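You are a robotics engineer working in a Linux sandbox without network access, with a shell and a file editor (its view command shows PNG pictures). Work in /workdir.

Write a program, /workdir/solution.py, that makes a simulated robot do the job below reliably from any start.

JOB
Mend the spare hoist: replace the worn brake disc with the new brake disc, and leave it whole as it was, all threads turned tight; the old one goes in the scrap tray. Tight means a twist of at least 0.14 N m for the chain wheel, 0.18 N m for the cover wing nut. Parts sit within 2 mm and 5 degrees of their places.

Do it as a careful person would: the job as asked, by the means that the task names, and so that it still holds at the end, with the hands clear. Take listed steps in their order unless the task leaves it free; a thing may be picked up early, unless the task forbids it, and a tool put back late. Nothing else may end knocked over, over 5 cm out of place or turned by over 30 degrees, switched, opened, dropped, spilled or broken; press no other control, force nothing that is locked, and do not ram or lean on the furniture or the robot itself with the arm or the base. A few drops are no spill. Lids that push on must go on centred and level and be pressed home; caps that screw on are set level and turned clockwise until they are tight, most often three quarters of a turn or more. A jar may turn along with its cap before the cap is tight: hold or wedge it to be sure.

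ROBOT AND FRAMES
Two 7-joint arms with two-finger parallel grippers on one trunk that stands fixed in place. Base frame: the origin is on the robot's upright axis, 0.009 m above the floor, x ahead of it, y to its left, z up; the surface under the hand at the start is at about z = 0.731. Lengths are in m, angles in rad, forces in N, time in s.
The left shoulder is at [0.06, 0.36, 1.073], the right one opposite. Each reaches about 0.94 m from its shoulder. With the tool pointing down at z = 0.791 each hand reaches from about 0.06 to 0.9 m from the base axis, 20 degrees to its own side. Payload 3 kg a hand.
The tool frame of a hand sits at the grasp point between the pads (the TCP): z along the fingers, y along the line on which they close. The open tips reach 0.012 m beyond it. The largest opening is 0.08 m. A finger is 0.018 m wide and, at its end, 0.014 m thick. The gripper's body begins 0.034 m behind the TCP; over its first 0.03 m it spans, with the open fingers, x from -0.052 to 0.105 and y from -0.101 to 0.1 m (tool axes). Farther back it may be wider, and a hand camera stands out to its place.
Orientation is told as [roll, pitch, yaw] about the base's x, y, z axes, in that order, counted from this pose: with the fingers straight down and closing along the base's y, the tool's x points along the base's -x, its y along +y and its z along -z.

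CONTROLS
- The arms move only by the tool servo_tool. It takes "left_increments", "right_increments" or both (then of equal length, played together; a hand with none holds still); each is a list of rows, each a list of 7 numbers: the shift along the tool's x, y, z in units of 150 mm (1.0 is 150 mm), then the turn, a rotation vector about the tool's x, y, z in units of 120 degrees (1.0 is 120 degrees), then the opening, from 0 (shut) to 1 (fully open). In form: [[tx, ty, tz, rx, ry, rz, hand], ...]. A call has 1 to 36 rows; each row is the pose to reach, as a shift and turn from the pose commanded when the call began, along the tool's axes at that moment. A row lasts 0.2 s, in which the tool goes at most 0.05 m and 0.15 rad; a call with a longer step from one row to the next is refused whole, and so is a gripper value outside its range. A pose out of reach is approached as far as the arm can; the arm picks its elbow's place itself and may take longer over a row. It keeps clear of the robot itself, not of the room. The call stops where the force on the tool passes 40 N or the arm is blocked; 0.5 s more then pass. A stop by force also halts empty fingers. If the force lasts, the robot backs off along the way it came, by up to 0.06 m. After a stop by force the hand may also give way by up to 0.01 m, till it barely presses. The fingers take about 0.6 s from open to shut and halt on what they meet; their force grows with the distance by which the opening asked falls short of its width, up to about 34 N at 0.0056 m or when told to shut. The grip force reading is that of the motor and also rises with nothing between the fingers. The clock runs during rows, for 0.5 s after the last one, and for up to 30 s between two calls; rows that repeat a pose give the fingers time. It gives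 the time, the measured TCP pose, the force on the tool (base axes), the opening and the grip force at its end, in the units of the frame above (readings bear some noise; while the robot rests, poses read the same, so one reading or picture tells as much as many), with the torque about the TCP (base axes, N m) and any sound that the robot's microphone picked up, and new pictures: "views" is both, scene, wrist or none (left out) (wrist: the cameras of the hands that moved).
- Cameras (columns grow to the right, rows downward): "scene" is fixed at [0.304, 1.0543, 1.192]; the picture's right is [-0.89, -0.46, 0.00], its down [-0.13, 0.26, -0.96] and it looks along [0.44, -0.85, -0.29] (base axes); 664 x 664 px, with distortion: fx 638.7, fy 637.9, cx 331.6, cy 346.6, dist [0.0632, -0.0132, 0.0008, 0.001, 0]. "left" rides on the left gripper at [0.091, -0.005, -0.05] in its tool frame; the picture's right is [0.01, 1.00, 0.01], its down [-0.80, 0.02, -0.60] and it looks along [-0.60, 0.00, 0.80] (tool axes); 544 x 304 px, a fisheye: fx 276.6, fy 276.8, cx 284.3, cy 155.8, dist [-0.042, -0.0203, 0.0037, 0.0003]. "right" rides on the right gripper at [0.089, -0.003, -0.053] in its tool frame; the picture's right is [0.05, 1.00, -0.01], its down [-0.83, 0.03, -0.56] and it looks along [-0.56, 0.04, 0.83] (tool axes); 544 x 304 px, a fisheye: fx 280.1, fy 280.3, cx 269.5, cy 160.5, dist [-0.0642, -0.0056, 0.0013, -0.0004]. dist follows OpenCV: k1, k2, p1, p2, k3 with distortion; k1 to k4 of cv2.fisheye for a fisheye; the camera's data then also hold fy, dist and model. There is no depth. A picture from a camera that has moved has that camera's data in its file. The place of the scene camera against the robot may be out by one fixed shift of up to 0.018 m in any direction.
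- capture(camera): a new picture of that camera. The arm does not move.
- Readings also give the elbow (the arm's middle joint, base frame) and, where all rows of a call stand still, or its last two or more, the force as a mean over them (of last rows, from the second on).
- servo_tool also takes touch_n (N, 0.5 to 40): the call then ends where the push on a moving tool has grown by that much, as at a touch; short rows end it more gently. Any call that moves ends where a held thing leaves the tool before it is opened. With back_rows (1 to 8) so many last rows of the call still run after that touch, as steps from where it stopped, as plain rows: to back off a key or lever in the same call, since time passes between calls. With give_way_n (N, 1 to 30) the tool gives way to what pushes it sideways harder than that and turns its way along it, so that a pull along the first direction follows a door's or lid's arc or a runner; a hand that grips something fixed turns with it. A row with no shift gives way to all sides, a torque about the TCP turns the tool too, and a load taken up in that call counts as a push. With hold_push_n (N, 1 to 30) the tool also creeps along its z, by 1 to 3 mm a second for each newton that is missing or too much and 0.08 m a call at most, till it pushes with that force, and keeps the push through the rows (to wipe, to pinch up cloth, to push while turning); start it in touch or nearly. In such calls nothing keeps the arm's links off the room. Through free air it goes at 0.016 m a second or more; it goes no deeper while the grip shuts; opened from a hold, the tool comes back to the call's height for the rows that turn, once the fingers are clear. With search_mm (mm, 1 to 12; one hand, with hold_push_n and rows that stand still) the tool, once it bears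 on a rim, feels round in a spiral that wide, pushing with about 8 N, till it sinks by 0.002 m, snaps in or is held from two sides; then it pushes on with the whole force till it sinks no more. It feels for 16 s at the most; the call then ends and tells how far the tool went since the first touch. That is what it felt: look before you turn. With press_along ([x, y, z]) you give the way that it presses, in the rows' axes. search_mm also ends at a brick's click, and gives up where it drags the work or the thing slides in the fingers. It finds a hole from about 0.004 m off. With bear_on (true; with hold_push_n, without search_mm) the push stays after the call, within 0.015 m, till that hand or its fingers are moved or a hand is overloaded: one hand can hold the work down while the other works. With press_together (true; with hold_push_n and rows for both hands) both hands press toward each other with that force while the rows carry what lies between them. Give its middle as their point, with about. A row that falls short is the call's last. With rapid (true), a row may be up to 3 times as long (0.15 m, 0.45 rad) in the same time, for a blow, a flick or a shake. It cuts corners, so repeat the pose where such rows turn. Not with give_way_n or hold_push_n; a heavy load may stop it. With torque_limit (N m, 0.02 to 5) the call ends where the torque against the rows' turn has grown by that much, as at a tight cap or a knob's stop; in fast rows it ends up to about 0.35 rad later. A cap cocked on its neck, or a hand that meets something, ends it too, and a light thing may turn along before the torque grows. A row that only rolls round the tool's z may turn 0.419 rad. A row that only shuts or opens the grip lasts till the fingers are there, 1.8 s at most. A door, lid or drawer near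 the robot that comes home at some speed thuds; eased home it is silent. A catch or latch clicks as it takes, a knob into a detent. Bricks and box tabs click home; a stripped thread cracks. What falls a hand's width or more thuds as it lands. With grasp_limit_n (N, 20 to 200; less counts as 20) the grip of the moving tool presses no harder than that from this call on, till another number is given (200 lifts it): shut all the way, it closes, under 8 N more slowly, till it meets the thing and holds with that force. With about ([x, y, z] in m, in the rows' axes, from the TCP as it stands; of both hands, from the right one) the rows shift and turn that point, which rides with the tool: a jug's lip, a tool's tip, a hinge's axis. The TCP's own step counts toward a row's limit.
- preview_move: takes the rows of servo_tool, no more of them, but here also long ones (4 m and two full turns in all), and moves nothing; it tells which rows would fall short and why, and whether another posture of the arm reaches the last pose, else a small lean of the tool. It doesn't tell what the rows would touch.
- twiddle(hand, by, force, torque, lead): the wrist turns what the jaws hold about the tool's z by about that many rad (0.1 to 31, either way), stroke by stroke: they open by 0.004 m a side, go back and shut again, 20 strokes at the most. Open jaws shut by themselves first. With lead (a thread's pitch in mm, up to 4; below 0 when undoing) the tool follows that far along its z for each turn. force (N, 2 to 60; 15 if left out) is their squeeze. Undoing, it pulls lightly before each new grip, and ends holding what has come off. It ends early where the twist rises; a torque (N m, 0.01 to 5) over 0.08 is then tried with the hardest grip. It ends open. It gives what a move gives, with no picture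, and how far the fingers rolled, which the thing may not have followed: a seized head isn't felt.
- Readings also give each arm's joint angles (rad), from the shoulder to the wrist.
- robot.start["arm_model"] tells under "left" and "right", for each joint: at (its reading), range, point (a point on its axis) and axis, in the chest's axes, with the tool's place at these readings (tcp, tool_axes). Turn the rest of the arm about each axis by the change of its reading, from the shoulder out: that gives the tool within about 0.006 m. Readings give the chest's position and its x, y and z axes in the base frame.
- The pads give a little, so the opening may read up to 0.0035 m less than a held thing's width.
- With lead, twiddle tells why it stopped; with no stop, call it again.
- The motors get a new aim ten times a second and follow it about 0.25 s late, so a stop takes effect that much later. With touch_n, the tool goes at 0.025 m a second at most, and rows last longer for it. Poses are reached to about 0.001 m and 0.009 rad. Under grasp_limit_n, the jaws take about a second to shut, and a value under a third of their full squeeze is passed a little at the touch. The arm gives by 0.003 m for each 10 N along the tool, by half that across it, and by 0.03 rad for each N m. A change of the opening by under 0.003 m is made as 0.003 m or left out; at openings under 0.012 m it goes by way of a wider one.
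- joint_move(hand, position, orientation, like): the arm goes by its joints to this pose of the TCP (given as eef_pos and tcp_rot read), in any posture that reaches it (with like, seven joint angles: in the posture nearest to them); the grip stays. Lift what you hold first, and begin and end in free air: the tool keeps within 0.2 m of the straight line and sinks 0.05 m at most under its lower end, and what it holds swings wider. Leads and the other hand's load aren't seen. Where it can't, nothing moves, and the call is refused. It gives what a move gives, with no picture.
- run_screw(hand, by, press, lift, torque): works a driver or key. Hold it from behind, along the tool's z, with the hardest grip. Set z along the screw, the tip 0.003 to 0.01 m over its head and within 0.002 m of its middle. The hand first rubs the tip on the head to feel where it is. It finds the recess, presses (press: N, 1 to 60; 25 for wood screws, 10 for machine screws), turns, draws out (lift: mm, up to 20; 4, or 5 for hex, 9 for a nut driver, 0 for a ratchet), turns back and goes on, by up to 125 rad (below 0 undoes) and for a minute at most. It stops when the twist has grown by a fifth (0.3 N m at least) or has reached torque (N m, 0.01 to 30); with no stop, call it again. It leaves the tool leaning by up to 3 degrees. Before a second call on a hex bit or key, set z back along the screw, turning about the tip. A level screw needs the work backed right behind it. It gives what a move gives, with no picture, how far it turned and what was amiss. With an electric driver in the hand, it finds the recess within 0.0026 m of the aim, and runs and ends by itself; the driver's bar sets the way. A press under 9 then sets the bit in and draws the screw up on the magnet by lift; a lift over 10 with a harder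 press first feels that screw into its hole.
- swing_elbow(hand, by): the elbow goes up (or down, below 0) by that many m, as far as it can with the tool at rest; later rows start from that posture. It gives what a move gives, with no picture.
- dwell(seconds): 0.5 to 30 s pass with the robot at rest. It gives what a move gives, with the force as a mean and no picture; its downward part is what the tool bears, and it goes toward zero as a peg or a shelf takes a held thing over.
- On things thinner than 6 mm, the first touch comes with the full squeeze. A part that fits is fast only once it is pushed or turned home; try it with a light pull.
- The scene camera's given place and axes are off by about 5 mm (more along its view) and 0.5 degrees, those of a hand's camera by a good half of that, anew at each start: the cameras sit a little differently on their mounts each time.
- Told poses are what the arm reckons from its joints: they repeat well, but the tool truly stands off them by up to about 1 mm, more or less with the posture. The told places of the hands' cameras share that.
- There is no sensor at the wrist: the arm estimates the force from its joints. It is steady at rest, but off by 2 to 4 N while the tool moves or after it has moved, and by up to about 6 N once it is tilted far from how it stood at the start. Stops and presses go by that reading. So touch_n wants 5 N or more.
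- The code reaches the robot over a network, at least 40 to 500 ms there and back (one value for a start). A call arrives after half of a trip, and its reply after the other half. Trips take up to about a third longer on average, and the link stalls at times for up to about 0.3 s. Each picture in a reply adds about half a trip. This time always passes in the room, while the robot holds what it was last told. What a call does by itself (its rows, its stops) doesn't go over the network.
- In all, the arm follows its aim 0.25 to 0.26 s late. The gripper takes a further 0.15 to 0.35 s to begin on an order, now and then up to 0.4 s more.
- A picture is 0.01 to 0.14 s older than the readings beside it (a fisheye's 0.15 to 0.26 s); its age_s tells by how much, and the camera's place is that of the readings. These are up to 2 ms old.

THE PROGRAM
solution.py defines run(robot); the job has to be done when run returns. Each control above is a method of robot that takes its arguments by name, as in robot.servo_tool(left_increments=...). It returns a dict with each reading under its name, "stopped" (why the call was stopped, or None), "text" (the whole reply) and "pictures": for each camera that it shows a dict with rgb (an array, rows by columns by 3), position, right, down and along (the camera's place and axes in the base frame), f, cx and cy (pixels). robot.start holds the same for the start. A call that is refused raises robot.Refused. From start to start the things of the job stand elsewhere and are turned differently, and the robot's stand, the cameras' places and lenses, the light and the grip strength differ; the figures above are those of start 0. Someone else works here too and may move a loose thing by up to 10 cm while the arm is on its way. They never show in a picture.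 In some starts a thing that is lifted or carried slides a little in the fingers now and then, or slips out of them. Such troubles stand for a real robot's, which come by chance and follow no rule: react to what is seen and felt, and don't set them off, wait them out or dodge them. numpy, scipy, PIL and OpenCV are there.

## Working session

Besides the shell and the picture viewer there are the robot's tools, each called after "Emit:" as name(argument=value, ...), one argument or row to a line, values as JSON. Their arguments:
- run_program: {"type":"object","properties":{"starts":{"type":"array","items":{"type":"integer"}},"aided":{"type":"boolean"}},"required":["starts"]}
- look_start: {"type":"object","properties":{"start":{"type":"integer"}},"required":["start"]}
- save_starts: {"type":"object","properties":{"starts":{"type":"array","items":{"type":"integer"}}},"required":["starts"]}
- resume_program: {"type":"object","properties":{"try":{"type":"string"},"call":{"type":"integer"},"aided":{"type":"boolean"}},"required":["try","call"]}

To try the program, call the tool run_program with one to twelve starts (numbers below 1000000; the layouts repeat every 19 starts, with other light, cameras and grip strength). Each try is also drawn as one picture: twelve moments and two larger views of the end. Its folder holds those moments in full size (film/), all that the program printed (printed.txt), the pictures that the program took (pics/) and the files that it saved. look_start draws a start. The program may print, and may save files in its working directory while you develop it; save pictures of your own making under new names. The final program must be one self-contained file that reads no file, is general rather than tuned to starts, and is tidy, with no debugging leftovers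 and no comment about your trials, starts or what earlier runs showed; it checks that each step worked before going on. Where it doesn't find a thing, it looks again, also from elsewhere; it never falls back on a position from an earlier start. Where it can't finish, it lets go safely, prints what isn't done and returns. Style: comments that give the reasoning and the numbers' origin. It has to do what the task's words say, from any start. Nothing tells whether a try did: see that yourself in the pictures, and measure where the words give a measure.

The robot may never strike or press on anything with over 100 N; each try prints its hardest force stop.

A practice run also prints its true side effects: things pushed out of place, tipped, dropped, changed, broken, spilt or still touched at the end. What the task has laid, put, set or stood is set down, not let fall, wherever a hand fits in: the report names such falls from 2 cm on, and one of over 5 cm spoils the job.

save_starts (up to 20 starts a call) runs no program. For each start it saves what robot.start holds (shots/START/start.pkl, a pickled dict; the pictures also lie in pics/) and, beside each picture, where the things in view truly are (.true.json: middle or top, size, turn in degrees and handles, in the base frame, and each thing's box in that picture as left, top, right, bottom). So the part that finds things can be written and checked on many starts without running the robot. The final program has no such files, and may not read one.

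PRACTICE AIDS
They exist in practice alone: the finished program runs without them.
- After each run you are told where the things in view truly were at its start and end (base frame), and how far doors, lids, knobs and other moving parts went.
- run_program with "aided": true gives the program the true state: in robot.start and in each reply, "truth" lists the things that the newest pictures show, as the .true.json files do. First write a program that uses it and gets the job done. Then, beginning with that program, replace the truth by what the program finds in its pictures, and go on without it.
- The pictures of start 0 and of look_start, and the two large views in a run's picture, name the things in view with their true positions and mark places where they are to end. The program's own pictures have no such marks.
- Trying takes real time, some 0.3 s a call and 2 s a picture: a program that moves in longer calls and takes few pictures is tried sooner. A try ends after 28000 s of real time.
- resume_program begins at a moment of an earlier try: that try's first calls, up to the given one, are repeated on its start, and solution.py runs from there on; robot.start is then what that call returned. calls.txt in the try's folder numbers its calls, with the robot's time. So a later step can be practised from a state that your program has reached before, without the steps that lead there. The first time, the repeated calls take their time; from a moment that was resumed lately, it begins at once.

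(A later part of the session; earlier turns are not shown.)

```bash
cd /workdir && cat src/b_vision.py src/c_kinds.py; cat dev/log2.py dev/drop2.py dev/mk.sh dev/lg.sh
```

```text
# --------------------------------------------------------------------------
# Shapes and pictures
# --------------------------------------------------------------------------

def circle(radius, x=0.0, sides=48):
    angles = np.arange(sides) * 2 * np.pi / sides
    return np.stack([x + radius * np.cos(angles), radius * np.sin(angles)], 1)


def grid_about(centre, span, step):
    """A level square of points, rows by columns by 3."""
    marks = step * np.arange(-round(span / step), round(span / step) + 1)
    return centre + np.dstack([*np.meshgrid(marks, marks), np.zeros((len(marks),) * 2)])


class Prism:
    """The convex hull of a flat outline, drawn out from `low` to `high` along the third axis."""

    def __init__(self, outline, low, high, axes=np.eye(3)):
        outline = outline[ConvexHull(outline).vertices]
        n = len(outline)
        lower, upper = (np.c_[outline, np.full(n, z)] @ axes.T for z in (low, high))
        following = np.roll(np.arange(n), -1)
        walls = np.cross(lower[following] - lower, axes[:, 2])
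        walls /= np.linalg.norm(walls, axis=1, keepdims=True)
        self.normals = np.vstack([walls, -axes[:, 2], axes[:, 2]])
        self.offsets = np.r_[(walls * lower).sum(1), -low, high]
        self.starts = np.vstack([lower, upper, lower[following]])
        self.ends = np.vstack([lower[following], upper[following], upper[following]])
        self.faces = np.c_[np.tile(np.arange(n), 3), np.r_[[n] * n, [n + 1] * n, following]]

    def edges(self, eye, spacing):
        """Points and directions along the outline and the sharp creases seen from `eye`."""
        facing = (self.normals @ eye > self.offsets)[self.faces]
        sharp = (self.normals[self.faces[:, 0]] * self.normals[self.faces[:, 1]]).sum(1) < 0.5
        drawn = (facing[:, 0] != facing[:, 1]) | (facing[:, 0] & sharp)
        starts, runs = self.starts[drawn], (self.ends - self.starts)[drawn]
        lengths = np.linalg.norm(runs, axis=1)
        reached = np.r_[0, np.cumsum(lengths)]
        marks = np.arange(spacing / 2, reached[-1], spacing)
        which = np.searchsorted(reached, marks) - 1
        tangents = runs[which] / lengths[which, None]
        return starts[which] + tangents * (marks - reached[which])[:, None], tangents

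    def hides(self, points, eye):
        """Whether the sight lines from these points to `eye` pass through the prism."""
        outside = points @ self.normals.T - self.offsets + 2e-4  # So that it does not hide its own skin.
        rate = (eye - points) @ self.normals.T + 1e-12
        crossing = -outside / rate
        enter = np.where(rate < 0, crossing, 0).max(-1)
        leave = np.where(rate > 0, crossing, 1).min(-1)
        return np.maximum(enter, 0) < leave


class View:
    """One picture of a hand camera, with the maps that the finders work on."""

    def __init__(self, picture, mount):
        self.picture = picture
        self.remount(mount)
        rgb = cv2.GaussianBlur(picture["rgb"].astype(np.float32), (0, 0), 0.8)
        # Logarithms make a contrast count the same in sun and in shade; the
        # offset keeps the grain of the darkest pixels from counting as one.
        self.log = np.log(rgb + 10.0)
        across, down = (cv2.Sobel(self.log, cv2.CV_32F, i, 1 - i, scale=1 / 8) for i in (1, 0))
        self.slopes = np.dstack([(a * b).mean(2) for a, b in ((across, across), (across, down), (down, down))])

    def remount(self, mount):
        """Correct the told camera pose by a shift and a turn in the camera's own axes."""
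        told = np.array([self.picture[k] for k in ("right", "down", "along")]).T
        self.eye = np.array(self.picture["position"]) + told @ mount[:3]
        self.axes = told @ Rotation.from_rotvec(mount[3:]).as_matrix()
        return self

    def project(self, points):
        """Pixels of base-frame points; what lies outside the lens's field lands off the picture."""
        x, y, z = np.moveaxis((points - self.eye) @ self.axes, -1, 0)
        lens = self.picture
        radius = np.hypot(x, y) + 1e-9
        angle = np.arctan2(radius, z)
        gain = angle * np.polyval([*lens["dist"][::-1], 1], angle ** 2) / radius
        pixels = np.stack([lens["cx"] + lens["f"] * x * gain, lens["cy"] + lens["fy"] * y * gain], -1)
        pixels[angle > 1.0] = -100.0  # The fisheyes' pictures turn black beyond this angle.
        return pixels

    @staticmethod
    def sample(image, pixels):
        """Values of a map at a two-dimensional array of pixels; zero off the picture."""
        chunks = np.array_split(pixels.astype(np.float32), len(pixels) // 30000 + 1)  # OpenCV's limit on rows.
        return np.vstack([cv2.remap(image, chunk, None, cv2.INTER_LINEAR) for chunk in chunks])

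    def tinted(self, points, hue):
        """Where these points show a colour. The table fills most of a picture, so the median is the colour cast."""
        strength = self.log @ np.float32(hue)
        return self.sample(strength - np.median(strength[:, 60:-60]), self.project(points)) > 1

    def edges(self, shape, place, turn, scale):
        """A shape's visible edges, some 3 pixels apart: points in its own frame, their pixels and normals."""
        eye = (self.eye - place) @ turn / scale
        spacing = 3 * np.linalg.norm(eye) / self.picture["f"]
        points, tangents = map(np.vstack, zip(*(prism.edges(eye, spacing) for prism in shape)))
        seen = ~np.any([prism.hides(points, eye) for prism in shape], 0)
        pixels, ahead = (self.project(place + scale * p[seen] @ turn.T) for p in (points, points + 1e-4 * tangents))
        runs = (ahead - pixels) / (np.linalg.norm(ahead - pixels, axis=1, keepdims=True) + 1e-12)
        return points[seen], pixels, runs[:, ::-1] * [1, -1]

    def steepness(self, pixels, normals):
        """How fast the colour changes at these pixels: along the normals, and at right angles to them."""
        xx, xy, yy = np.moveaxis(self.sample(self.slopes, pixels), -1, 0)
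        x, y = normals.T
        across = xx * x * x + 2 * xy * x * y + yy * y * y
        return np.sqrt(np.maximum([across, xx + yy - across], 0))

    def merits(self, shape, places, turn, scale):
        """For neighbouring places of a shape: near 1 if all its edges show, about 0 on plain ground.

        Only the direction in which they show worst counts, as a shadow's straight edge bears out just one.
        """
        points, _, normals = (a[::len(a) // 100 + 1] for a in self.edges(shape, places.mean(0), turn, scale))
        across, along = self.steepness(self.project(places[:, None] + scale * points @ turn.T), normals)
        shown = (across - along) / (across + along + 0.03)  # 0.03 is about twice the grain.
        shares = (normals @ circle(1, sides=8)[:4].T) ** 2
        return (shown @ shares / np.maximum(shares.sum(0), len(points) / 3)).min(1)

    def nearest_edges(self, pixels, normals, reach):
        """The steepest point within `reach` pixels along each normal, and whether it is an edge."""
        offsets = np.arange(-reach, reach + 0.5)
        across, along = self.steepness(pixels + offsets[:, None, None] * normals, normals)
        best, each = across[1:-1].argmax(0) + 1, np.arange(len(pixels))
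        before, peak, after = (across[best + k, each] for k in (-1, 0, 1))
        found = (peak > np.maximum(before, after)) & (peak > 2 * along[best, each] + 0.01)
        summit = offsets[best] + (after - before) / np.maximum(4 * peak - 2 * before - 2 * after, 1e-6)
        return pixels + summit[:, None] * normals, found


MERIT = itemgetter(0)  # Of a match.


def match(views, kind, scale, places, yaws=None):
    """The merit, place and yaw at which the views show a kind of part best."""
    places = np.reshape(places, (-1, 3))
    best = (0.0, np.zeros(3), 0.0)
    if kind.hue:
        spots = scale * np.c_[circle(0.37 * kind.width, sides=8), np.full(8, kind.height)]  # On its top face.
        places = places[np.max([view.tinted(places[:, None] + spots, kind.hue).mean(1) for view in views], 0) > 0.6]
    cells = places // 0.06 @ [1, 100, 10000]  # Within a cell, the part shows the camera much the same side.
    for cell in np.unique(cells):
        near = places[cells == cell]
        for yaw in yaws or np.arange(0, kind.period, 0.13):
            merits = np.mean([view.merits(kind.shape, near, about_z(yaw), scale) for view in views], 0)
            if merits.max() > best[0]:
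                best = merits.max(), near[merits.argmax()], yaw
    return best


def fit(views, kind, guess, slack):
    """Draw a kind of part onto the edges in the views, to a fraction of a pixel.

    `guess` is [x, y, z, yaw, scale], followed by the camera's mount if that is
    to be found too; `slack` tells how far each of these is likely to be off.
    """
    def assume(change):
        state = guess + change * slack
        if len(state) > 5:
            for view in views:
                view.remount(state[5:])
        return state

    def misses(change, marks):
        state, result = assume(change), [change]
        for view, (points, targets, normals) in zip(views, marks):
            pixels = view.project(state[:3] + state[4] * points @ about_z(state[3]).T)
            miss = ((pixels - targets) * normals).sum(1)
            result.append(np.sign(miss) * np.sqrt(np.log1p(4 * miss ** 2)) / 2)  # A stray edge counts little.
        return np.concatenate(result)

    def marks_in(view, state, reach):
        points, pixels, normals = view.edges(kind.shape, state[:3], about_z(state[3]), state[4])
        targets, found = view.nearest_edges(pixels, normals, reach)
        return points[found], targets[found], normals[found]

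    best = np.zeros(len(guess))
    for pixels_off in (6, 5, 4, 4, 3, 3, 2, 2):
        edges = [marks_in(view, assume(best), pixels_off) for view in views]
        best = least_squares(misses, best, max_nfev=20, args=(edges,)).x
    return assume(best)


# --------------------------------------------------------------------------
# The hoist's parts
# --------------------------------------------------------------------------

ROUND = np.pi / 32  # A small step of yaw, which stands for the period of a round part.


@dataclass
class Kind:
    """A part's build, in metres at scale 1, as measured on a hoist whose cover is 0.15 m long."""

    name: str
    shape: list  # Prisms, from the middle of its foot.
    height: float
    seat: float  # The foot's height in the whole hoist, counted from the top of the cover's dome.
    width: float  # Between the pads.
    tips: float = 0.0  # How high over the foot the fingertips end.
    play: float = 0.014  # How much wider the fingers open. Any more would rub the dome at the nuts.
    feel: float = 0.0  # The opening at which the fingertips come down on its top.
    lean: float = 0.0  # Of the hand that takes it.
    squeeze: float = 200  # The grip's limit in N; 200 is none.
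    period: float = ROUND  # It looks the same after this turn.
    across: float = 0.0  # The hand's yaw against the part's.
    hue: tuple = ()
    merit: float = 0.28  # The least that counts as seen; bare table and shadows stay under 0.2.
    room: float = 0.09  # What it needs to itself on the table.
    pitch: float = 0.0
    tight: float = 0.0  # In N m: well over what the job asks, as the measure may be 0.2 too high.
    notch: float = 0.0  # The turn that adds 0.12 N m once it is seated.
    pull: float = 0.0065  # The arm gives 3 mm for 10 N, so aiming this much higher is a pull of 20 N.
    hop: float = 0.004  # How far the open fingers rise to roll back over it.


# Weights on the logarithms of red, green and blue. Their sum is about 2 on things of that colour and 0 on the table.
REDDISH, GREEN, BLUE = (3.6, -3.6, 0), (-6, 12, -6), (-2, 0, 2)

STUD = 0.0635  # From the shaft to either stud.
TABLE = -0.161  # From the top of the dome.
REST = 0.016  # The height of the new disc's wooden rest.
TRAY_RIM, TRAY_FLOOR = 0.028, 0.004

UPRIGHT = Rotation.from_euler("x", 90, degrees=True).as_matrix()
WING = np.array([(6, 1), (13, 6), (17.2, 13), (16.5, 17), (13, 18.8), (10, 17), (6, 9)]) / 1000

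# A nut is held by its hub, with the wings standing out between the fingers.
NUT = Kind("wing nut",
           [Prism(circle(0.008), 0, 0.01), Prism(circle(0.004), 0.0099, 0.01),
            Prism(WING, -0.0018, 0.0018, UPRIGHT), Prism(WING * [-1, 1], -0.0018, 0.0018, UPRIGHT)],
           height=0.0188, seat=-0.0272, width=0.0154, tips=0.003, feel=0.016, period=np.pi, merit=0.2,
           pitch=0.00125, tight=0.55, notch=0.12, pull=0.0035, hop=0.02)
# The dome's wall is thin enough for a pad to dig in, so it is held gently and where its top backs it.
COVER = Kind("cover",
             [Prism(np.vstack([circle(0.0525), circle(0.0115, STUD), circle(0.0115, -STUD)]), 0.0147, 0.0167),
              Prism(circle(0.0522), 0, 0.0157), Prism(circle(0.025), 0.0157, 0.0435)],
             height=0.0435, seat=-0.0435, width=0.049, tips=0.031, squeeze=20, period=np.pi, across=np.pi / 2,
             hue=REDDISH, room=0.14)
CAP = Kind("shaft cap", [Prism(circle(0.0115), 0, 0.0145)],
           height=0.0145, seat=-0.0195, width=0.022, tips=0.002, hue=BLUE)
WHEEL = Kind("chain wheel",
             [Prism(circle(0.046), 0.0195, 0.0225), Prism(circle(0.046), 0.004, 0.007),
              Prism(circle(0.0187), 0.022, 0.0343), Prism(circle(0.007), 0.0342, 0.0343)],
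             height=0.0343, seat=-0.054, width=0.036, tips=0.025, feel=0.022, room=0.11,
             pitch=0.006, tight=0.35, notch=0.04)
# The shaft stands higher over the disc than the fingers are long, so discs are
# taken with the hand leaning; then the lower corners of the pads do the pinching.
WORN_DISC = Kind("worn disc", [Prism(circle(0.027), 0, 0.006), Prism(circle(0.0128), 0.0059, 0.006)],
                 height=0.006, seat=-0.06, width=0.0527, play=0.007, feel=0.037, lean=np.radians(33), room=0.12)
NEW_DISC = replace(WORN_DISC, name="new disc", hue=GREEN)
PINCH = np.array([-0.009, 0.0, 0.0128])  # Midway between those corners, in the tool's axes.




import sys as _sys, json as _json, traceback as _tb
_LOG=open('log.txt','w'); _LOOKS=[]
def things(r):
    t=r.get('truth') or []
    return t['things'] if isinstance(t,dict) else t
_SHORT={'hoist cover':'cover','cover wing nut':'nut','shaft cap':'cap','chain wheel':'wheel','worn brake disc':'worn','new brake disc':'new','scrap tray':'tray','disc rest':'rest','ratchet':'ratchet','bronze backing ring':'ring'}
_seen=[]
def _stack(f):
    names=[]
    while f:
        n=f.f_code.co_name
        if n in ('run','carry_out'): break
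        if n not in ('play','<lambda>','go','_w','<dictcomp>'): names.append(n)
        f=f.f_back
    return '/'.join(names[::-1][-4:])
_read=Arm.read
def _logged(self,r):
    _read(self,r)
    if not hasattr(self,'aim'): return
    ex=[l.replace('the left tool went since the first touch','went').replace('the right tool went since the first touch','went') for l in r['text'].split('\n') if l.startswith(('heard','the ')) or 'out of reach' in l]
    now=[(_SHORT[o['name']],*o['centre'][:2],o['foot_top_z'][0],o['yaw'],o['tilt']) for o in things(r) if o['name'] in _SHORT]
    ch=[o for o in now if o not in _seen[-60:]]; _seen.extend(now)
    st=(r['stopped'] or '').split('hand): ')[-1]
    st='TOUCH' if 'changed by as much' in st else 'TORQUE' if 'torque grew' in st else st[:60]
    print('%.0f %s %s p=%s r=%s F=%s Tz=%.2f w=%s/%.0f j=%s %s %s %s'%(r['clock'],self.side[0].upper(),_stack(_sys._getframe(1)),self.position.tolist(),r[self.side+'_tcp_rot'],self.force.tolist(),self.torque[2],self.width,r[self.side+'_finger_force'],np.round(r[self.side+'_joint angles'],1)[[2,4,5,6]].tolist(),st,ex or '',ch or ''),file=_LOG,flush=True)
Arm.read=_logged
def note(*a): print('##',*[np.round(x,4).tolist() if isinstance(x,(np.ndarray,float)) else x for x in a],file=_LOG,flush=True)
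def _wrap(owner,name,after):
    f=owner[name] if isinstance(owner,dict) else getattr(owner,name)
    def _w(*a,**k):
        r=f(*a,**k); after(r,*a,**k); return r
    if isinstance(owner,dict): owner[name]=_w
    else: setattr(owner,name,_w)
def _after_look(v,arm):
    _LOOKS.append(dict(tag=_stack(_sys._getframe(2)),side=arm.side,mount=arm.mount.tolist(),t=arm.reply['clock'])); _json.dump(_LOOKS,open('looks.json','w')); note('look',len(_LOOKS)-1)
_wrap(Arm,'look',_after_look)
_wrap(globals(),'match',lambda r,v,k,*a,**kw: note('match',k.name,len(v),*r))
_wrap(globals(),'fit',lambda r,v,k,*a,**kw: note('fit',k.name,r))
_wrap(Bench,'trays_in',lambda r,*a: note('trays',*r))
_wrap(Job,'feel_top',lambda r,j,p,*a: note('feel',p.kind.name,round(1000*r,1),'entry',p.entry))
_wrap(Bench,'survey',lambda r,j: note('survey',j.scale,j.stud_yaw,j.table,*[a.dome for a in j.arms],*[p.spot[:2] for p in j.parts]))
_wrap(Arm,'twist',lambda r,a: note('twist',float(r)))
_ti=Trouble.__init__
def _tinit(self,*a): _ti(self,*a); note('TROUBLE',_stack(_sys._getframe(1)),*a)
Trouble.__init__=_tinit

# emulated drops near the hoist, with awkward yaw
_sd=Job.set_down; _dropped=set()
def _set_down(self,part,place,lean):
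    if id(part) in _dropped: return _sd(self,part,place,lean)
    _dropped.add(id(part)); arm=part.arm; k=self.parts.index(part)
    off=[(-0.115,0.0),(-0.13,0.03*arm.sign),(-0.165,0.12*arm.sign),(-0.115,0),(-0.145,0),(-0.135,-0.09)][k]
    yaw=arm.aim[3] if k>1 else nearest(np.pi/2+0.3*k,arm.middle_yaw,np.pi)
    arm.then(self.dome[:2]+off,yaw=yaw).go()
    arm.open_to(part.opening+0.005).open_to(0); arm.then(rest=3).play()
    raise Trouble("EMULATED DROP")
Job.set_down=_set_down
#!/bin/bash
cd /workdir; cat src/[a-z]_*.py "$@" > solution.py; python3 -m py_compile solution.py && wc -l solution.py
#!/bin/bash
# lg.sh run from to
awk -v a=$2 -v b=$3 '$1!="##"{t=$1} t>=a && t<=b' /workdir/runs/$1/log.txt | grep -v '^  ' | sed 's/it sank and bears.*the comm/SANK/; s/, /,/g' | cut -c1-${4:-230}
```

```bash
cd /workdir && ls runs | tail -8; for r in runs/037_*; do echo == $r; cat $r/printed.txt | cut -c1-200 | head -40; done
```

```text
036_start133
036_start134
036_start135
036_start136
037_start11
037_start14
037_start3
037_start9
== runs/037_start11
Trouble with the wing nut: EMULATED DROP.
Trouble with the wing nut: the fingers did not close on it squarely.
Trouble with the wing nut: the wing nut is not to be seen.
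Trouble with the wing nut: EMULATED DROP.
Trouble with the cover: EMULATED DROP.
Trouble with the shaft cap: EMULATED DROP.
Trouble with the chain wheel: it slipped out of the right hand.
Trouble with the worn disc: EMULATED DROP.
The hoist is mended.
== runs/037_start14
Trouble with the wing nut: EMULATED DROP.
Trouble with the wing nut: the fingers did not close on it squarely.
Trouble with the wing nut: EMULATED DROP.
Trouble with the cover: EMULATED DROP.
Trouble with the shaft cap: EMULATED DROP.
Trouble with the chain wheel: EMULATED DROP.
Trouble with the worn disc: EMULATED DROP.
The hoist is mended.
== runs/037_start3
Trouble with the wing nut: EMULATED DROP.
Trouble with the wing nut: the fingers did not close on it squarely.
Trouble with the wing nut: EMULATED DROP.
Trouble with the cover: EMULATED DROP.
Trouble with the shaft cap: EMULATED DROP.
Trouble with the chain wheel: EMULATED DROP.
Trouble with the chain wheel: the chain wheel is not to be seen.
Trouble with the chain wheel: the chain wheel is not to be seen.
Trouble with the chain wheel: the chain wheel is not to be seen.
Trouble with the chain wheel: the right hand met something on its way.
Trouble with the chain wheel: a move was refused: row 1 steps farther than a row can; nothing moved.
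Stopped: a move was refused: row 1 steps farther than a row can; nothing moved. Not done: put aside the chain wheel, scrap the worn disc, lay on the new disc, screw on the chain wheel, press on the sh
The right hand is not clear: a move was refused: row 1 steps farther than a row can; nothing moved.
== runs/037_start9
Trouble with the wing nut: EMULATED DROP.
Trouble with the wing nut: the fingers did not close on it squarely.
Trouble with the wing nut: the wing nut is not to be seen.
Trouble with the wing nut: the wing nut is not to be seen.
Trouble with the wing nut: the left hand met something on its way.
Trouble with the wing nut: the left hand met something on its way.
Stopped: every try with the wing nut failed. Not done: put aside the wing nut, put aside the wing nut, put aside the cover, put aside the shaft cap, put aside the chain wheel, scrap the worn disc, lay
```

```bash
cd /workdir && grep -n TROUBLE runs/037_start9/log.txt | head; n=$(grep -n TROUBLE runs/037_start9/log.txt | head -1 | cut -d: -f1); sed -n "$((n-5)),$((n+50))p" runs/037_start9/log.txt | sed 's/, /,/g' | cut -c1-260
```

```text
413:## TROUBLE put_aside/_set_down EMULATED DROP
430:## TROUBLE put_aside/take_up/shut the fingers did not close on it squarely
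499:## TROUBLE put_aside/take_up/locate the wing nut is not to be seen
568:## TROUBLE put_aside/take_up/locate the wing nut is not to be seen
624:## TROUBLE locate/look_closely/travel/creep the left hand met something on its way
633:## TROUBLE locate/look_closely/travel/creep the left hand met something on its way
637:## TROUBLE  every try with the wing nut failed
277 L put_aside/take_up/shut p=[0.69,0.1948,0.9481] r=[-0.004,-0.002,0.37] F=[-0.4,-0.5,-1.9] Tz=-0.08 w=0.0149/34 j=[-0.3,0.2,0.9,0.5]   
281 L put_aside/_set_down p=[0.5769,0.1334,0.948] r=[0.002,0.002,-1.567] F=[1.9,0.3,0.8] Tz=-0.14 w=0.0149/34 j=[-0.0,0.0,0.8,-1.2]   [('nut',0.577,0.134,0.932,-93.0,0)]
282 L put_aside/_set_down/open_to p=[0.5769,0.1334,0.948] r=[0.002,0.002,-1.576] F=[2.1,1.3,1.8] Tz=-0.12 w=0.0338/0 j=[-0.0,0.0,0.8,-1.2]  ['heard: thud'] [('nut',0.577,0.134,0.731,-93.0,0)]
284 L put_aside/_set_down/open_to p=[0.5769,0.1334,0.9481] r=[0.002,0.002,-1.576] F=[2.2,1.3,1.8] Tz=-0.13 w=0.0/26 j=[-0.0,0.0,0.8,-1.2]   
285 L put_aside/_set_down p=[0.5769,0.1334,0.9481] r=[0.002,0.002,-1.576] F=[2.1,1.2,1.7] Tz=-0.14 w=0.0/26 j=[-0.0,0.0,0.8,-1.2]   
## TROUBLE put_aside/_set_down EMULATED DROP
286 L free_hand/comes_up p=[0.5769,0.1335,0.9509] r=[0.002,0.002,-1.576] F=[1.9,0.3,0.3] Tz=-0.15 w=0.0/26 j=[-0.0,0.0,0.8,-1.2]   
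288 L free_hand/let_go/open_to p=[0.5769,0.1335,0.9509] r=[0.002,0.002,-1.576] F=[1.9,0.3,0.3] Tz=-0.15 w=0.029/0 j=[-0.0,0.0,0.8,-1.2]   
289 L free_hand p=[0.5769,0.1335,0.951] r=[0.002,0.002,-1.576] F=[2.0,0.3,0.4] Tz=-0.16 w=0.029/0 j=[-0.0,0.0,0.8,-1.2]   
292 L put_aside/take_up/limber_up/travel p=[0.6152,0.3613,1.1] r=[-0.005,0.002,0.002] F=[-0.3,-0.6,0.3] Tz=0.04 w=0.029/0 j=[-0.3,0.0,1.2,-0.0]   
294 L take_up/limber_up/travel/creep p=[0.6148,0.36,1.1001] r=[-0.005,0.002,0.002] F=[-0.4,0.7,0.8] Tz=0.02 w=0.029/0 j=[-0.3,0.0,1.2,-0.0]   
295 L put_aside/take_up/limber_up/unwind p=[0.6148,0.36,1.1001] r=[-0.005,0.002,0.002] F=[-0.4,0.7,0.9] Tz=0.03 w=0.029/0 j=[-0.3,0.0,1.2,-0.0]   
298 L take_up/locate/look_closely/travel p=[0.5773,0.1342,0.946] r=[0.005,0.002,-0.005] F=[1.9,-1.6,-1.4] Tz=-0.14 w=0.0797/0 j=[-0.0,0.0,0.8,0.4]   
299 L take_up/locate/look_closely/travel p=[0.5765,0.1338,0.9478] r=[-0.002,-0.003,0.003] F=[1.3,1.7,-0.2] Tz=-0.11 w=0.0797/0 j=[-0.0,0.0,0.8,0.4]   
305 L locate/look_closely/travel/creep p=[0.5768,0.1339,0.8073] r=[-0.002,-0.003,0.003] F=[1.8,1.0,1.4] Tz=-0.09 w=0.0797/0 j=[-0.0,0.0,0.5,0.4]   
307 L take_up/locate/look_closely/look p=[0.5767,0.1339,0.8073] r=[-0.002,-0.003,0.003] F=[1.8,1.1,1.4] Tz=-0.09 w=0.0797/0 j=[-0.0,0.0,0.5,0.4]   
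## look 17
## match wing nut 1 0.3863 [0.5769,0.1335,0.7314] 1.56
## fit wing nut [0.5767,0.1341,0.7314,1.6101,0.9699]
309 L put_aside/take_up/travel/creep p=[0.5769,0.1343,0.7769] r=[0.005,0.002,-0.06] F=[2.3,0.2,1.0] Tz=-0.08 w=0.0372/0 j=[-0.0,0.0,0.4,0.3]   
312 L put_aside/take_up/creep p=[0.5762,0.1341,0.7477] r=[-0.002,-0.002,-0.059] F=[1.5,-0.2,2.3] Tz=0.02 w=0.0372/0 j=[-0.0,0.0,0.4,0.3]   
313 L put_aside/take_up/shut p=[0.5764,0.1342,0.7468] r=[-0.002,-0.002,-0.059] F=[0.3,0.0,2.2] Tz=0.00 w=0.0324/35 j=[-0.0,0.0,0.4,0.3]   
## TROUBLE put_aside/take_up/shut the fingers did not close on it squarely
314 L free_hand/let_go/open_to p=[0.5764,0.1342,0.7468] r=[-0.002,-0.002,-0.059] F=[0.2,-0.1,2.2] Tz=0.00 w=0.0326/21 j=[-0.0,0.0,0.4,0.3]   
315 L free_hand/let_go/open_to p=[0.5764,0.1342,0.7468] r=[-0.002,-0.002,-0.059] F=[0.2,0.1,2.1] Tz=-0.01 w=0.0326/21 j=[-0.0,0.0,0.4,0.3]   
316 L free_hand/let_go/open_to p=[0.5764,0.1342,0.7468] r=[-0.002,-0.002,-0.059] F=[0.2,0.1,2.2] Tz=0.00 w=0.0326/22 j=[-0.0,0.0,0.4,0.3]   
320 L free_hand p=[0.5764,0.1341,0.9474] r=[-0.002,-0.002,-0.059] F=[-0.3,0.1,0.4] Tz=-0.13 w=0.0326/21 j=[-0.0,0.0,0.8,0.3]   [('nut',0.577,0.134,0.932,-93.0,0)]
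322 L put_aside/take_up/limber_up/travel p=[0.6142,0.3594,1.1003] r=[0.002,-0.002,-0.002] F=[2.1,-0.6,-1.3] Tz=-0.16 w=0.0326/21 j=[-0.2,-0.0,1.1,0.0]   [('nut',0.615,0.36,1.085,-90.0,0)]
324 L take_up/limber_up/travel/creep p=[0.615,0.3601,1.1004] r=[0.002,-0.002,-0.002] F=[1.5,-0.4,-0.4] Tz=-0.15 w=0.0326/21 j=[-0.2,-0.0,1.1,-0.0]   [('nut',0.616,0.36,1.085,-90.0,0)]
325 L put_aside/take_up/limber_up/unwind p=[0.615,0.3601,1.1004] r=[0.002,-0.002,-0.002] F=[1.6,-0.4,-0.5] Tz=-0.14 w=0.0326/21 j=[-0.2,-0.0,1.1,-0.0]   
327 L take_up/locate/look_closely/travel p=[0.5768,0.1334,0.9482] r=[-0.002,0.002,-0.058] F=[2.0,1.9,-0.5] Tz=-0.07 w=0.0799/0 j=[0.0,-0.0,0.8,0.4]  ['heard: thud'] [('new',0.567,0.266,0.748,71.0,0),('nut',0.776,0.473,0.726,54.0,90),('rest',0.568,0.262,0.731,-
334 L locate/look_closely/travel/creep p=[0.5769,0.1338,0.807] r=[-0.002,0.002,-0.058] F=[0.8,-0.4,2.3] Tz=-0.06 w=0.0799/0 j=[0.0,-0.0,0.5,0.4]   
335 L take_up/locate/look_closely/look p=[0.5769,0.1338,0.807] r=[-0.002,0.002,-0.058] F=[0.8,-0.3,2.2] Tz=-0.06 w=0.0799/0 j=[0.0,-0.0,0.5,0.4]   
## look 18
## match wing nut 1 0.0284 [0.5827,0.1091,0.7314] 1.56
338 L take_up/locate/look_round/travel p=[0.5457,0.0741,0.9678] r=[0.002,0.248,0.005] F=[1.9,-1.6,0.3] Tz=-0.17 w=0.0799/0 j=[0.1,0.1,1.1,0.5]   
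339 L locate/look_round/travel/creep p=[0.5474,0.0739,0.9677] r=[0.002,0.248,0.005] F=[1.8,-1.7,0.2] Tz=-0.17 w=0.0799/0 j=[0.1,0.1,1.1,0.4]   
341 L take_up/locate/look_round/look p=[0.5472,0.0737,0.968] r=[-0.002,0.251,-0.003] F=[1.2,-1.0,0.6] Tz=-0.15 w=0.0799/0 j=[0.1,0.1,1.1,0.4]   
## look 19
343 L take_up/locate/look_round/travel p=[0.5471,0.1943,0.9674] r=[-0.004,0.251,-0.002] F=[1.7,-0.6,1.5] Tz=-0.07 w=0.0799/0 j=[0.0,0.1,1.1,0.3]   
344 L locate/look_round/travel/creep p=[0.5471,0.1941,0.9674] r=[-0.002,0.251,-0.002] F=[1.7,-0.6,1.5] Tz=-0.07 w=0.0799/0 j=[0.0,0.1,1.1,0.3]   
346 L take_up/locate/look_round/look p=[0.5471,0.1941,0.9674] r=[-0.002,0.251,-0.002] F=[1.8,-0.6,1.5] Tz=-0.07 w=0.0799/0 j=[0.0,0.1,1.1,0.3]   
## look 20
## match wing nut 2 0.1531 [0.5927,0.2441,0.7314] 0.52
351 L take_up/locate/look_closely/travel p=[0.5921,0.2436,0.9478] r=[0.005,0.0,-0.075] F=[1.8,-2.2,1.4] Tz=-0.11 w=0.0799/0 j=[-0.0,0.0,0.8,0.1]   
357 L locate/look_closely/travel/creep p=[0.5921,0.2439,0.8069] r=[-0.002,-0.003,-0.065] F=[0.8,0.8,1.6] Tz=-0.10 w=0.0799/0 j=[-0.1,0.1,0.5,0.1]   
359 L take_up/locate/look_closely/look p=[0.5921,0.2439,0.8069] r=[-0.002,-0.003,-0.065] F=[0.8,0.6,1.7] Tz=-0.10 w=0.0799/0 j=[-0.1,0.1,0.5,0.1]   
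## look 21
## match wing nut 1 0.1659 [0.6167,0.2231,0.7314] 0.39
363 L take_up/locate/look_round/travel p=[0.3471,0.0738,0.9682] r=[0.002,0.25,0.0] F=[2.2,-1.0,-0.5] Tz=-0.25 w=0.0799/0 j=[0.2,0.2,1.0,0.6]   
364 L locate/look_round/travel/creep p=[0.3473,0.0739,0.9681] r=[0.002,0.251,0.0] F=[2.3,-1.0,-0.5] Tz=-0.26 w=0.0799/0 j=[0.2,0.2,1.0,0.6]   
365 L take_up/locate/look_round/look p=[0.3473,0.0739,0.9681] r=[0.002,0.251,0.0] F=[2.3,-1.1,-0.5] Tz=-0.26 w=0.0799/0 j=[0.2,0.2,1.0,0.6]   
## look 22
368 L take_up/locate/look_round/travel p=[0.3461,0.1943,0.9677] r=[0.002,0.251,0.0] F=[2.1,-0.8,-1.4] Tz=-0.19 w=0.0799/0 j=[0.1,0.2,1.0,0.4]   
369 L locate/look_round/travel/creep p=[0.3468,0.1947,0.9677] r=[0.002,0.251,0.0] F=[1.3,-1.3,-0.5] Tz=-0.20 w=0.0799/0 j=[0.1,0.2,1.0,0.4]   
370 L take_up/locate/look_round/look p=[0.3468,0.1946,0.9677] r=[0.002,0.251,0.0] F=[1.4,-1.3,-0.5] Tz=-0.20 w=0.0799/0 j=[0.1,0.2,1.0,0.4]   
```

```bash
cd /workdir && grep -n TROUBLE runs/037_start3/log.txt | head -20; n=$(grep -n 'TROUBLE.*EMULATED' runs/037_start3/log.txt | tail -1 | cut -d: -f1); sed -n "$((n-5)),$((n+42))p" runs/037_start3/log.txt | sed 's/, /,/g' | cut -c1-290 | grep -v 'look_round/travel'
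```

```text
406:## TROUBLE put_aside/_set_down EMULATED DROP
422:## TROUBLE put_aside/take_up/shut the fingers did not close on it squarely
570:## TROUBLE put_aside/_set_down EMULATED DROP
609:## TROUBLE put_aside/_set_down EMULATED DROP
654:## TROUBLE put_aside/_set_down EMULATED DROP
715:## TROUBLE put_aside/_set_down EMULATED DROP
783:## TROUBLE put_aside/take_up/locate the chain wheel is not to be seen
850:## TROUBLE put_aside/take_up/locate the chain wheel is not to be seen
923:## TROUBLE put_aside/take_up/locate the chain wheel is not to be seen
951:## TROUBLE put_aside/take_up/creep the right hand met something on its way
986:## TROUBLE take_up/locate/look_closely/travel a move was refused: row 1 steps farther than a row can; nothing moved
989:## TROUBLE free_hand a move was refused: row 1 steps farther than a row can; nothing moved
992:## TROUBLE retire a move was refused: row 1 steps farther than a row can; nothing moved
902 R put_aside/take_up/shut p=[0.7266,-0.0952,0.9576] r=[0.002,0.003,2.768] F=[0.2,-0.3,-4.7] Tz=0.00 w=0.0342/33 j=[1.0,-0.8,1.3,-2.0]   
904 R put_aside/_set_down p=[0.5814,-0.0955,0.9581] r=[0.0,0.003,2.768] F=[0.5,0.4,-4.1] Tz=-0.03 w=0.0342/33 j=[1.3,-0.8,1.0,-1.8]   [('wheel',0.582,-0.096,0.921,-7.0,0)]
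905 R put_aside/_set_down/open_to p=[0.5815,-0.0955,0.9581] r=[0.0,0.003,2.768] F=[0.0,0.6,-0.8] Tz=-0.03 w=0.0541/0 j=[1.3,-0.8,1.0,-1.8]  ['heard: thud'] [('wheel',0.487,-0.171,0.74,-97.0,175)]
907 R put_aside/_set_down/open_to p=[0.5813,-0.0955,0.9581] r=[0.003,-0.002,2.768] F=[-0.4,1.3,-0.1] Tz=-0.03 w=0.0/26 j=[1.3,-0.8,1.1,-1.8]   [('wheel',0.486,-0.172,0.743,-97.0,180)]
908 R put_aside/_set_down p=[0.5813,-0.0955,0.9581] r=[0.003,-0.002,2.768] F=[-0.5,1.2,-0.1] Tz=-0.02 w=0.0/25 j=[1.3,-0.8,1.1,-1.8]   
## TROUBLE put_aside/_set_down EMULATED DROP
910 R free_hand/comes_up p=[0.5823,-0.095,0.9646] r=[0.003,-0.002,2.768] F=[-1.5,1.2,-1.9] Tz=0.04 w=0.0/26 j=[1.3,-0.7,1.1,-1.8]   
911 R free_hand/let_go/open_to p=[0.5823,-0.095,0.9646] r=[0.003,-0.002,2.768] F=[-1.3,1.2,-1.8] Tz=0.04 w=0.0486/0 j=[1.3,-0.7,1.1,-1.8]   
913 R free_hand p=[0.5823,-0.095,0.9646] r=[0.003,-0.002,2.768] F=[-1.4,1.2,-1.8] Tz=0.04 w=0.0486/0 j=[1.3,-0.7,1.1,-1.8]   
918 R put_aside/take_up/limber_up/travel p=[0.6153,-0.3597,1.0998] r=[0.002,0.0,0.004] F=[-0.7,-0.5,0.4] Tz=0.02 w=0.0486/0 j=[1.2,-0.0,1.1,0.0]   
919 R take_up/limber_up/travel/creep p=[0.6153,-0.3597,1.0997] r=[0.002,0.0,0.004] F=[-0.9,-0.2,0.4] Tz=0.01 w=0.0486/0 j=[1.2,-0.0,1.1,0.0]   
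922 R put_aside/take_up/limber_up/unwind p=[0.6153,-0.3597,1.0997] r=[0.002,0.0,0.004] F=[-1.0,-0.9,-0.3] Tz=0.14 w=0.0486/0 j=[1.2,-0.0,1.1,0.0]   
927 R take_up/locate/look_closely/travel p=[0.5832,-0.0951,0.9579] r=[0.0,0.005,2.373] F=[-1.7,-0.1,-1.5] Tz=0.13 w=0.0794/0 j=[1.2,-0.7,1.0,-1.4]   
933 R locate/look_closely/travel/creep p=[0.5828,-0.0953,0.8396] r=[0.0,0.003,2.372] F=[-1.5,-0.2,-0.5] Tz=0.30 w=0.0794/0 j=[1.0,-0.9,0.8,-1.3]   
934 R take_up/locate/look_closely/look p=[0.5829,-0.0954,0.8396] r=[0.007,0.0,2.381] F=[-1.9,0.1,-1.4] Tz=0.17 w=0.0794/0 j=[1.0,-0.9,0.9,-1.3]   
## look 40
## match chain wheel 1 0.0801 [0.6073,-0.096,0.7425] 0.0
943 R take_up/locate/look_round/look p=[0.5525,-0.1547,0.9783] r=[0.003,0.25,0.002] F=[-0.2,-0.3,-0.9] Tz=0.08 w=0.0794/0 j=[0.9,-0.1,1.2,0.5]   
## look 41
948 R take_up/locate/look_round/look p=[0.5527,-0.0352,0.9783] r=[0.003,0.25,0.002] F=[-0.6,-1.1,-0.6] Tz=0.09 w=0.0794/0 j=[0.9,-0.3,1.2,0.7]   
## look 42
## match chain wheel 2 0.2906 [0.4843,-0.171,0.7425] 0.0
954 R take_up/locate/look_closely/travel p=[0.4843,-0.171,0.9584] r=[-0.004,-0.002,2.747] F=[-0.5,0.8,-2.5] Tz=-0.02 w=0.0794/0 j=[1.7,-0.7,0.9,-1.8]   
960 R locate/look_closely/travel/creep p=[0.4841,-0.1712,0.8388] r=[0.003,0.002,2.747] F=[-1.6,0.6,0.1] Tz=0.26 w=0.0794/0 j=[1.1,-1.0,0.7,-1.7]   
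961 R take_up/locate/look_closely/look p=[0.4842,-0.1712,0.8388] r=[0.003,0.002,2.747] F=[-1.4,0.8,0.2] Tz=0.25 w=0.0794/0 j=[1.1,-1.0,0.7,-1.7]   
## look 43
## match chain wheel 1 0.2528 [0.4843,-0.172,0.7425] 0.0
970 R take_up/locate/look_round/look p=[0.3523,-0.1547,0.9775] r=[-0.002,0.248,-0.002] F=[-0.1,1.4,-0.6] Tz=0.08 w=0.0794/0 j=[2.4,-0.2,1.0,0.7]   
## look 44
975 R take_up/locate/look_round/look p=[0.3524,-0.035,0.9776] r=[-0.002,0.248,-0.003] F=[-1.0,0.3,-2.2] Tz=0.11 w=0.0794/0 j=[2.4,0.1,1.0,0.7]   
## look 45
## match chain wheel 2 0.3542 [0.4883,-0.173,0.7425] 0.0
981 R take_up/locate/look_closely/travel p=[0.4885,-0.1733,0.9575] r=[0.003,-0.004,2.751] F=[-1.2,-0.2,0.2] Tz=0.11 w=0.0794/0 j=[1.9,-0.3,0.8,-2.1]   
987 R locate/look_closely/travel/creep p=[0.4883,-0.1727,0.8395] r=[-0.001,0.003,2.751] F=[-0.6,0.4,-0.6] Tz=0.23 w=0.0794/0 j=[0.9,-0.7,0.5,-1.9]   
988 R take_up/locate/look_closely/look p=[0.4883,-0.1728,0.8395] r=[-0.001,0.003,2.751] F=[-0.6,0.3,-0.6] Tz=0.23 w=0.0794/0 j=[0.9,-0.7,0.5,-1.9]   
## look 46
## match chain wheel 1 0.2393 [0.4863,-0.173,0.7425] 0.0
998 R take_up/locate/look_round/look p=[0.5525,0.0945,0.9779] r=[-0.002,0.253,-0.004] F=[-0.4,-0.5,-0.9] Tz=0.10 w=0.0794/0 j=[2.0,0.9,1.6,0.3]   
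```

```bash
cd /workdir && tail -22 runs/037_start3/log.txt | sed 's/, /,/g' | cut -c1-300; grep 'match chain' runs/037_start3/log.txt | cut -c1-100 | head -30
```

```text
1426 R take_up/locate/look_closely/travel p=[0.5031,-0.1428,0.958] r=[0.0,-0.005,1.174] F=[-2.9,0.1,-1.0] Tz=0.15 w=0.0797/0 j=[-0.1,0.0,0.7,-0.7]   
1432 R locate/look_closely/travel/creep p=[0.5035,-0.1424,0.8393] r=[0.0,-0.003,1.183] F=[-1.2,0.3,-0.4] Tz=0.20 w=0.0797/0 j=[-0.2,0.1,0.4,-0.8]   
1434 R take_up/locate/look_closely/look p=[0.5035,-0.1424,0.8394] r=[0.0,-0.003,1.183] F=[-1.4,0.3,-0.6] Tz=0.19 w=0.0797/0 j=[-0.2,0.1,0.4,-0.8]   
## look 87
## match chain wheel 1 0.2727 [0.5041,-0.1454,0.7425] 0.0
1437 R take_up/locate/look_round/travel p=[0.2551,-0.2305,0.9775] r=[-0.001,0.25,-0.002] F=[-1.3,-2.5,-2.3] Tz=0.00 w=0.0797/0 j=[-0.0,0.1,1.2,0.5]   [('cap',0.545,-0.154,0.743,-140.0,0)]
1439 R locate/look_round/travel/creep p=[0.2553,-0.2304,0.9775] r=[-0.001,0.25,0.0] F=[-1.1,-2.4,-2.0] Tz=-0.01 w=0.0797/0 j=[-0.0,0.1,1.2,0.5]   
1440 R take_up/locate/look_round/look p=[0.2553,-0.2304,0.9775] r=[-0.001,0.25,0.0] F=[-1.3,-2.3,-2.2] Tz=-0.01 w=0.0797/0 j=[-0.0,0.1,1.2,0.5]   
## look 88
1442 R take_up/locate/look_round/travel p=[0.2544,-0.1101,0.978] r=[-0.001,0.25,-0.002] F=[-1.1,-1.7,-2.9] Tz=-0.03 w=0.0797/0 j=[0.1,0.3,1.0,0.6]   
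1444 R locate/look_round/travel/creep p=[0.2553,-0.1101,0.9779] r=[-0.001,0.25,-0.002] F=[-1.4,-1.6,-3.1] Tz=0.06 w=0.0797/0 j=[0.1,0.3,1.0,0.6]   
1445 R take_up/locate/look_round/look p=[0.2553,-0.1101,0.9779] r=[-0.001,0.25,-0.002] F=[-1.0,-1.6,-3.0] Tz=0.06 w=0.0797/0 j=[0.1,0.3,1.0,0.6]   
## look 89
## match chain wheel 2 0.1176 [0.2091,-0.2964,0.7425] 0.0
1449 R take_up/locate/look_closely/travel p=[0.2324,-0.239,0.9649] r=[0.0,0.094,0.736] F=[-2.2,0.4,-1.4] Tz=0.32 w=0.0797/0 j=[1.1,1.0,1.8,-1.0]  ['right hand out of reach,approached as far as the arm can: row 7 (row 7: joint 2,4 at its end (1 is at the shoulder); short by 0.008 m and 0.052 rad)'] 
## TROUBLE take_up/locate/look_closely/travel a move was refused: row 1 steps farther than a row can; nothing moved
1450 R free_hand/let_go/open_to p=[0.2335,-0.2377,0.9658] r=[0.004,0.082,0.805] F=[-0.9,-0.7,-2.5] Tz=0.03 w=0.0486/0 j=[1.1,1.0,1.8,-1.1]  ['right hand out of reach,approached as far as the arm can: row 1 (row 1: joint 2,4 at its end (1 is at the shoulder); short by 0.002 m and 0.332 rad)'] 
1452 R free_hand p=[0.2335,-0.2377,0.9658] r=[0.004,0.082,0.805] F=[-1.0,-0.8,-2.7] Tz=0.03 w=0.0486/0 j=[1.1,1.0,1.8,-1.1]   
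## TROUBLE free_hand a move was refused: row 1 steps farther than a row can; nothing moved
1453 L retire p=[0.38,0.4797,1.0997] r=[0.004,0.0,0.0] F=[1.4,0.7,-0.8] Tz=-0.03 w=0.08/0 j=[-0.1,-0.1,1.2,-0.3]   
1454 R retire p=[0.2355,-0.2362,0.9667] r=[0.011,0.077,0.871] F=[-1.4,-1.1,-2.0] Tz=0.17 w=0.0486/0 j=[1.1,1.0,1.8,-1.1]  ['right hand out of reach,approached as far as the arm can: row 1 (row 1: joint 2,4 at its end (1 is at the shoulder); short by 0.002 m and 0.279 rad)'] 
## TROUBLE retire a move was refused: row 1 steps farther than a row can; nothing moved
## match chain wheel 1 0.0801 [0.6073, -0.096, 0.7425] 0.0
## match chain wheel 2 0.2906 [0.4843, -0.171, 0.7425] 0.0
## match chain wheel 1 0.2528 [0.4843, -0.172, 0.7425] 0.0
## match chain wheel 2 0.3542 [0.4883, -0.173, 0.7425] 0.0
## match chain wheel 1 0.2393 [0.4863, -0.173, 0.7425] 0.0
## match chain wheel 2 0.2021 [0.5643, 0.231, 0.7425] 0.0
## match chain wheel 1 0.0623 [0.5763, 0.248, 0.7425] 0.0
## match chain wheel 2 0.1606 [0.4803, -0.185, 0.7425] 0.0
## match chain wheel 1 0.2509 [0.4863, -0.171, 0.7425] 0.0
## match chain wheel 1 0.0861 [0.6063, -0.098, 0.7425] 0.0
## match chain wheel 2 0.3191 [0.4843, -0.173, 0.7425] 0.0
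## match chain wheel 1 0.2366 [0.4833, -0.176, 0.7425] 0.0
## match chain wheel 2 0.3639 [0.4803, -0.171, 0.7425] 0.0
## match chain wheel 1 0.2504 [0.4863, -0.171, 0.7425] 0.0
## match chain wheel 2 0.173 [0.6963, 0.085, 0.7425] 0.0
## match chain wheel 1 0.1563 [0.7173, 0.091, 0.7425] 0.0
## match chain wheel 2 0.2199 [0.4823, -0.185, 0.7425] 0.0
## match chain wheel 1 0.221 [0.4823, -0.17, 0.7425] 0.0
## match chain wheel 1 0.072 [0.6063, -0.118, 0.7425] 0.0
## match chain wheel 2 0.2998 [0.4843, -0.173, 0.7425] 0.0
## match chain wheel 1 0.249 [0.4863, -0.172, 0.7425] 0.0
## match chain wheel 2 0.3651 [0.4883, -0.173, 0.7425] 0.0
## match chain wheel 1 0.2583 [0.4853, -0.172, 0.7425] 0.0
## match chain wheel 2 0.1883 [0.6923, 0.095, 0.7425] 0.0
## match chain wheel 1 0.1689 [0.7113, 0.081, 0.7425] 0.0
## match chain wheel 2 0.2212 [0.4863, -0.185, 0.7425] 0.0
## match chain wheel 1 0.28 [0.4853, -0.172, 0.7425] 0.0
## match chain wheel 1 0.2493 [0.485, -0.1718, 0.7425] 0.0
## match chain wheel 1 0.0819 [0.6043, -0.086, 0.7425] 0.0
## match chain wheel 2 0.3236 [0.4843, -0.173, 0.7425] 0.0
```

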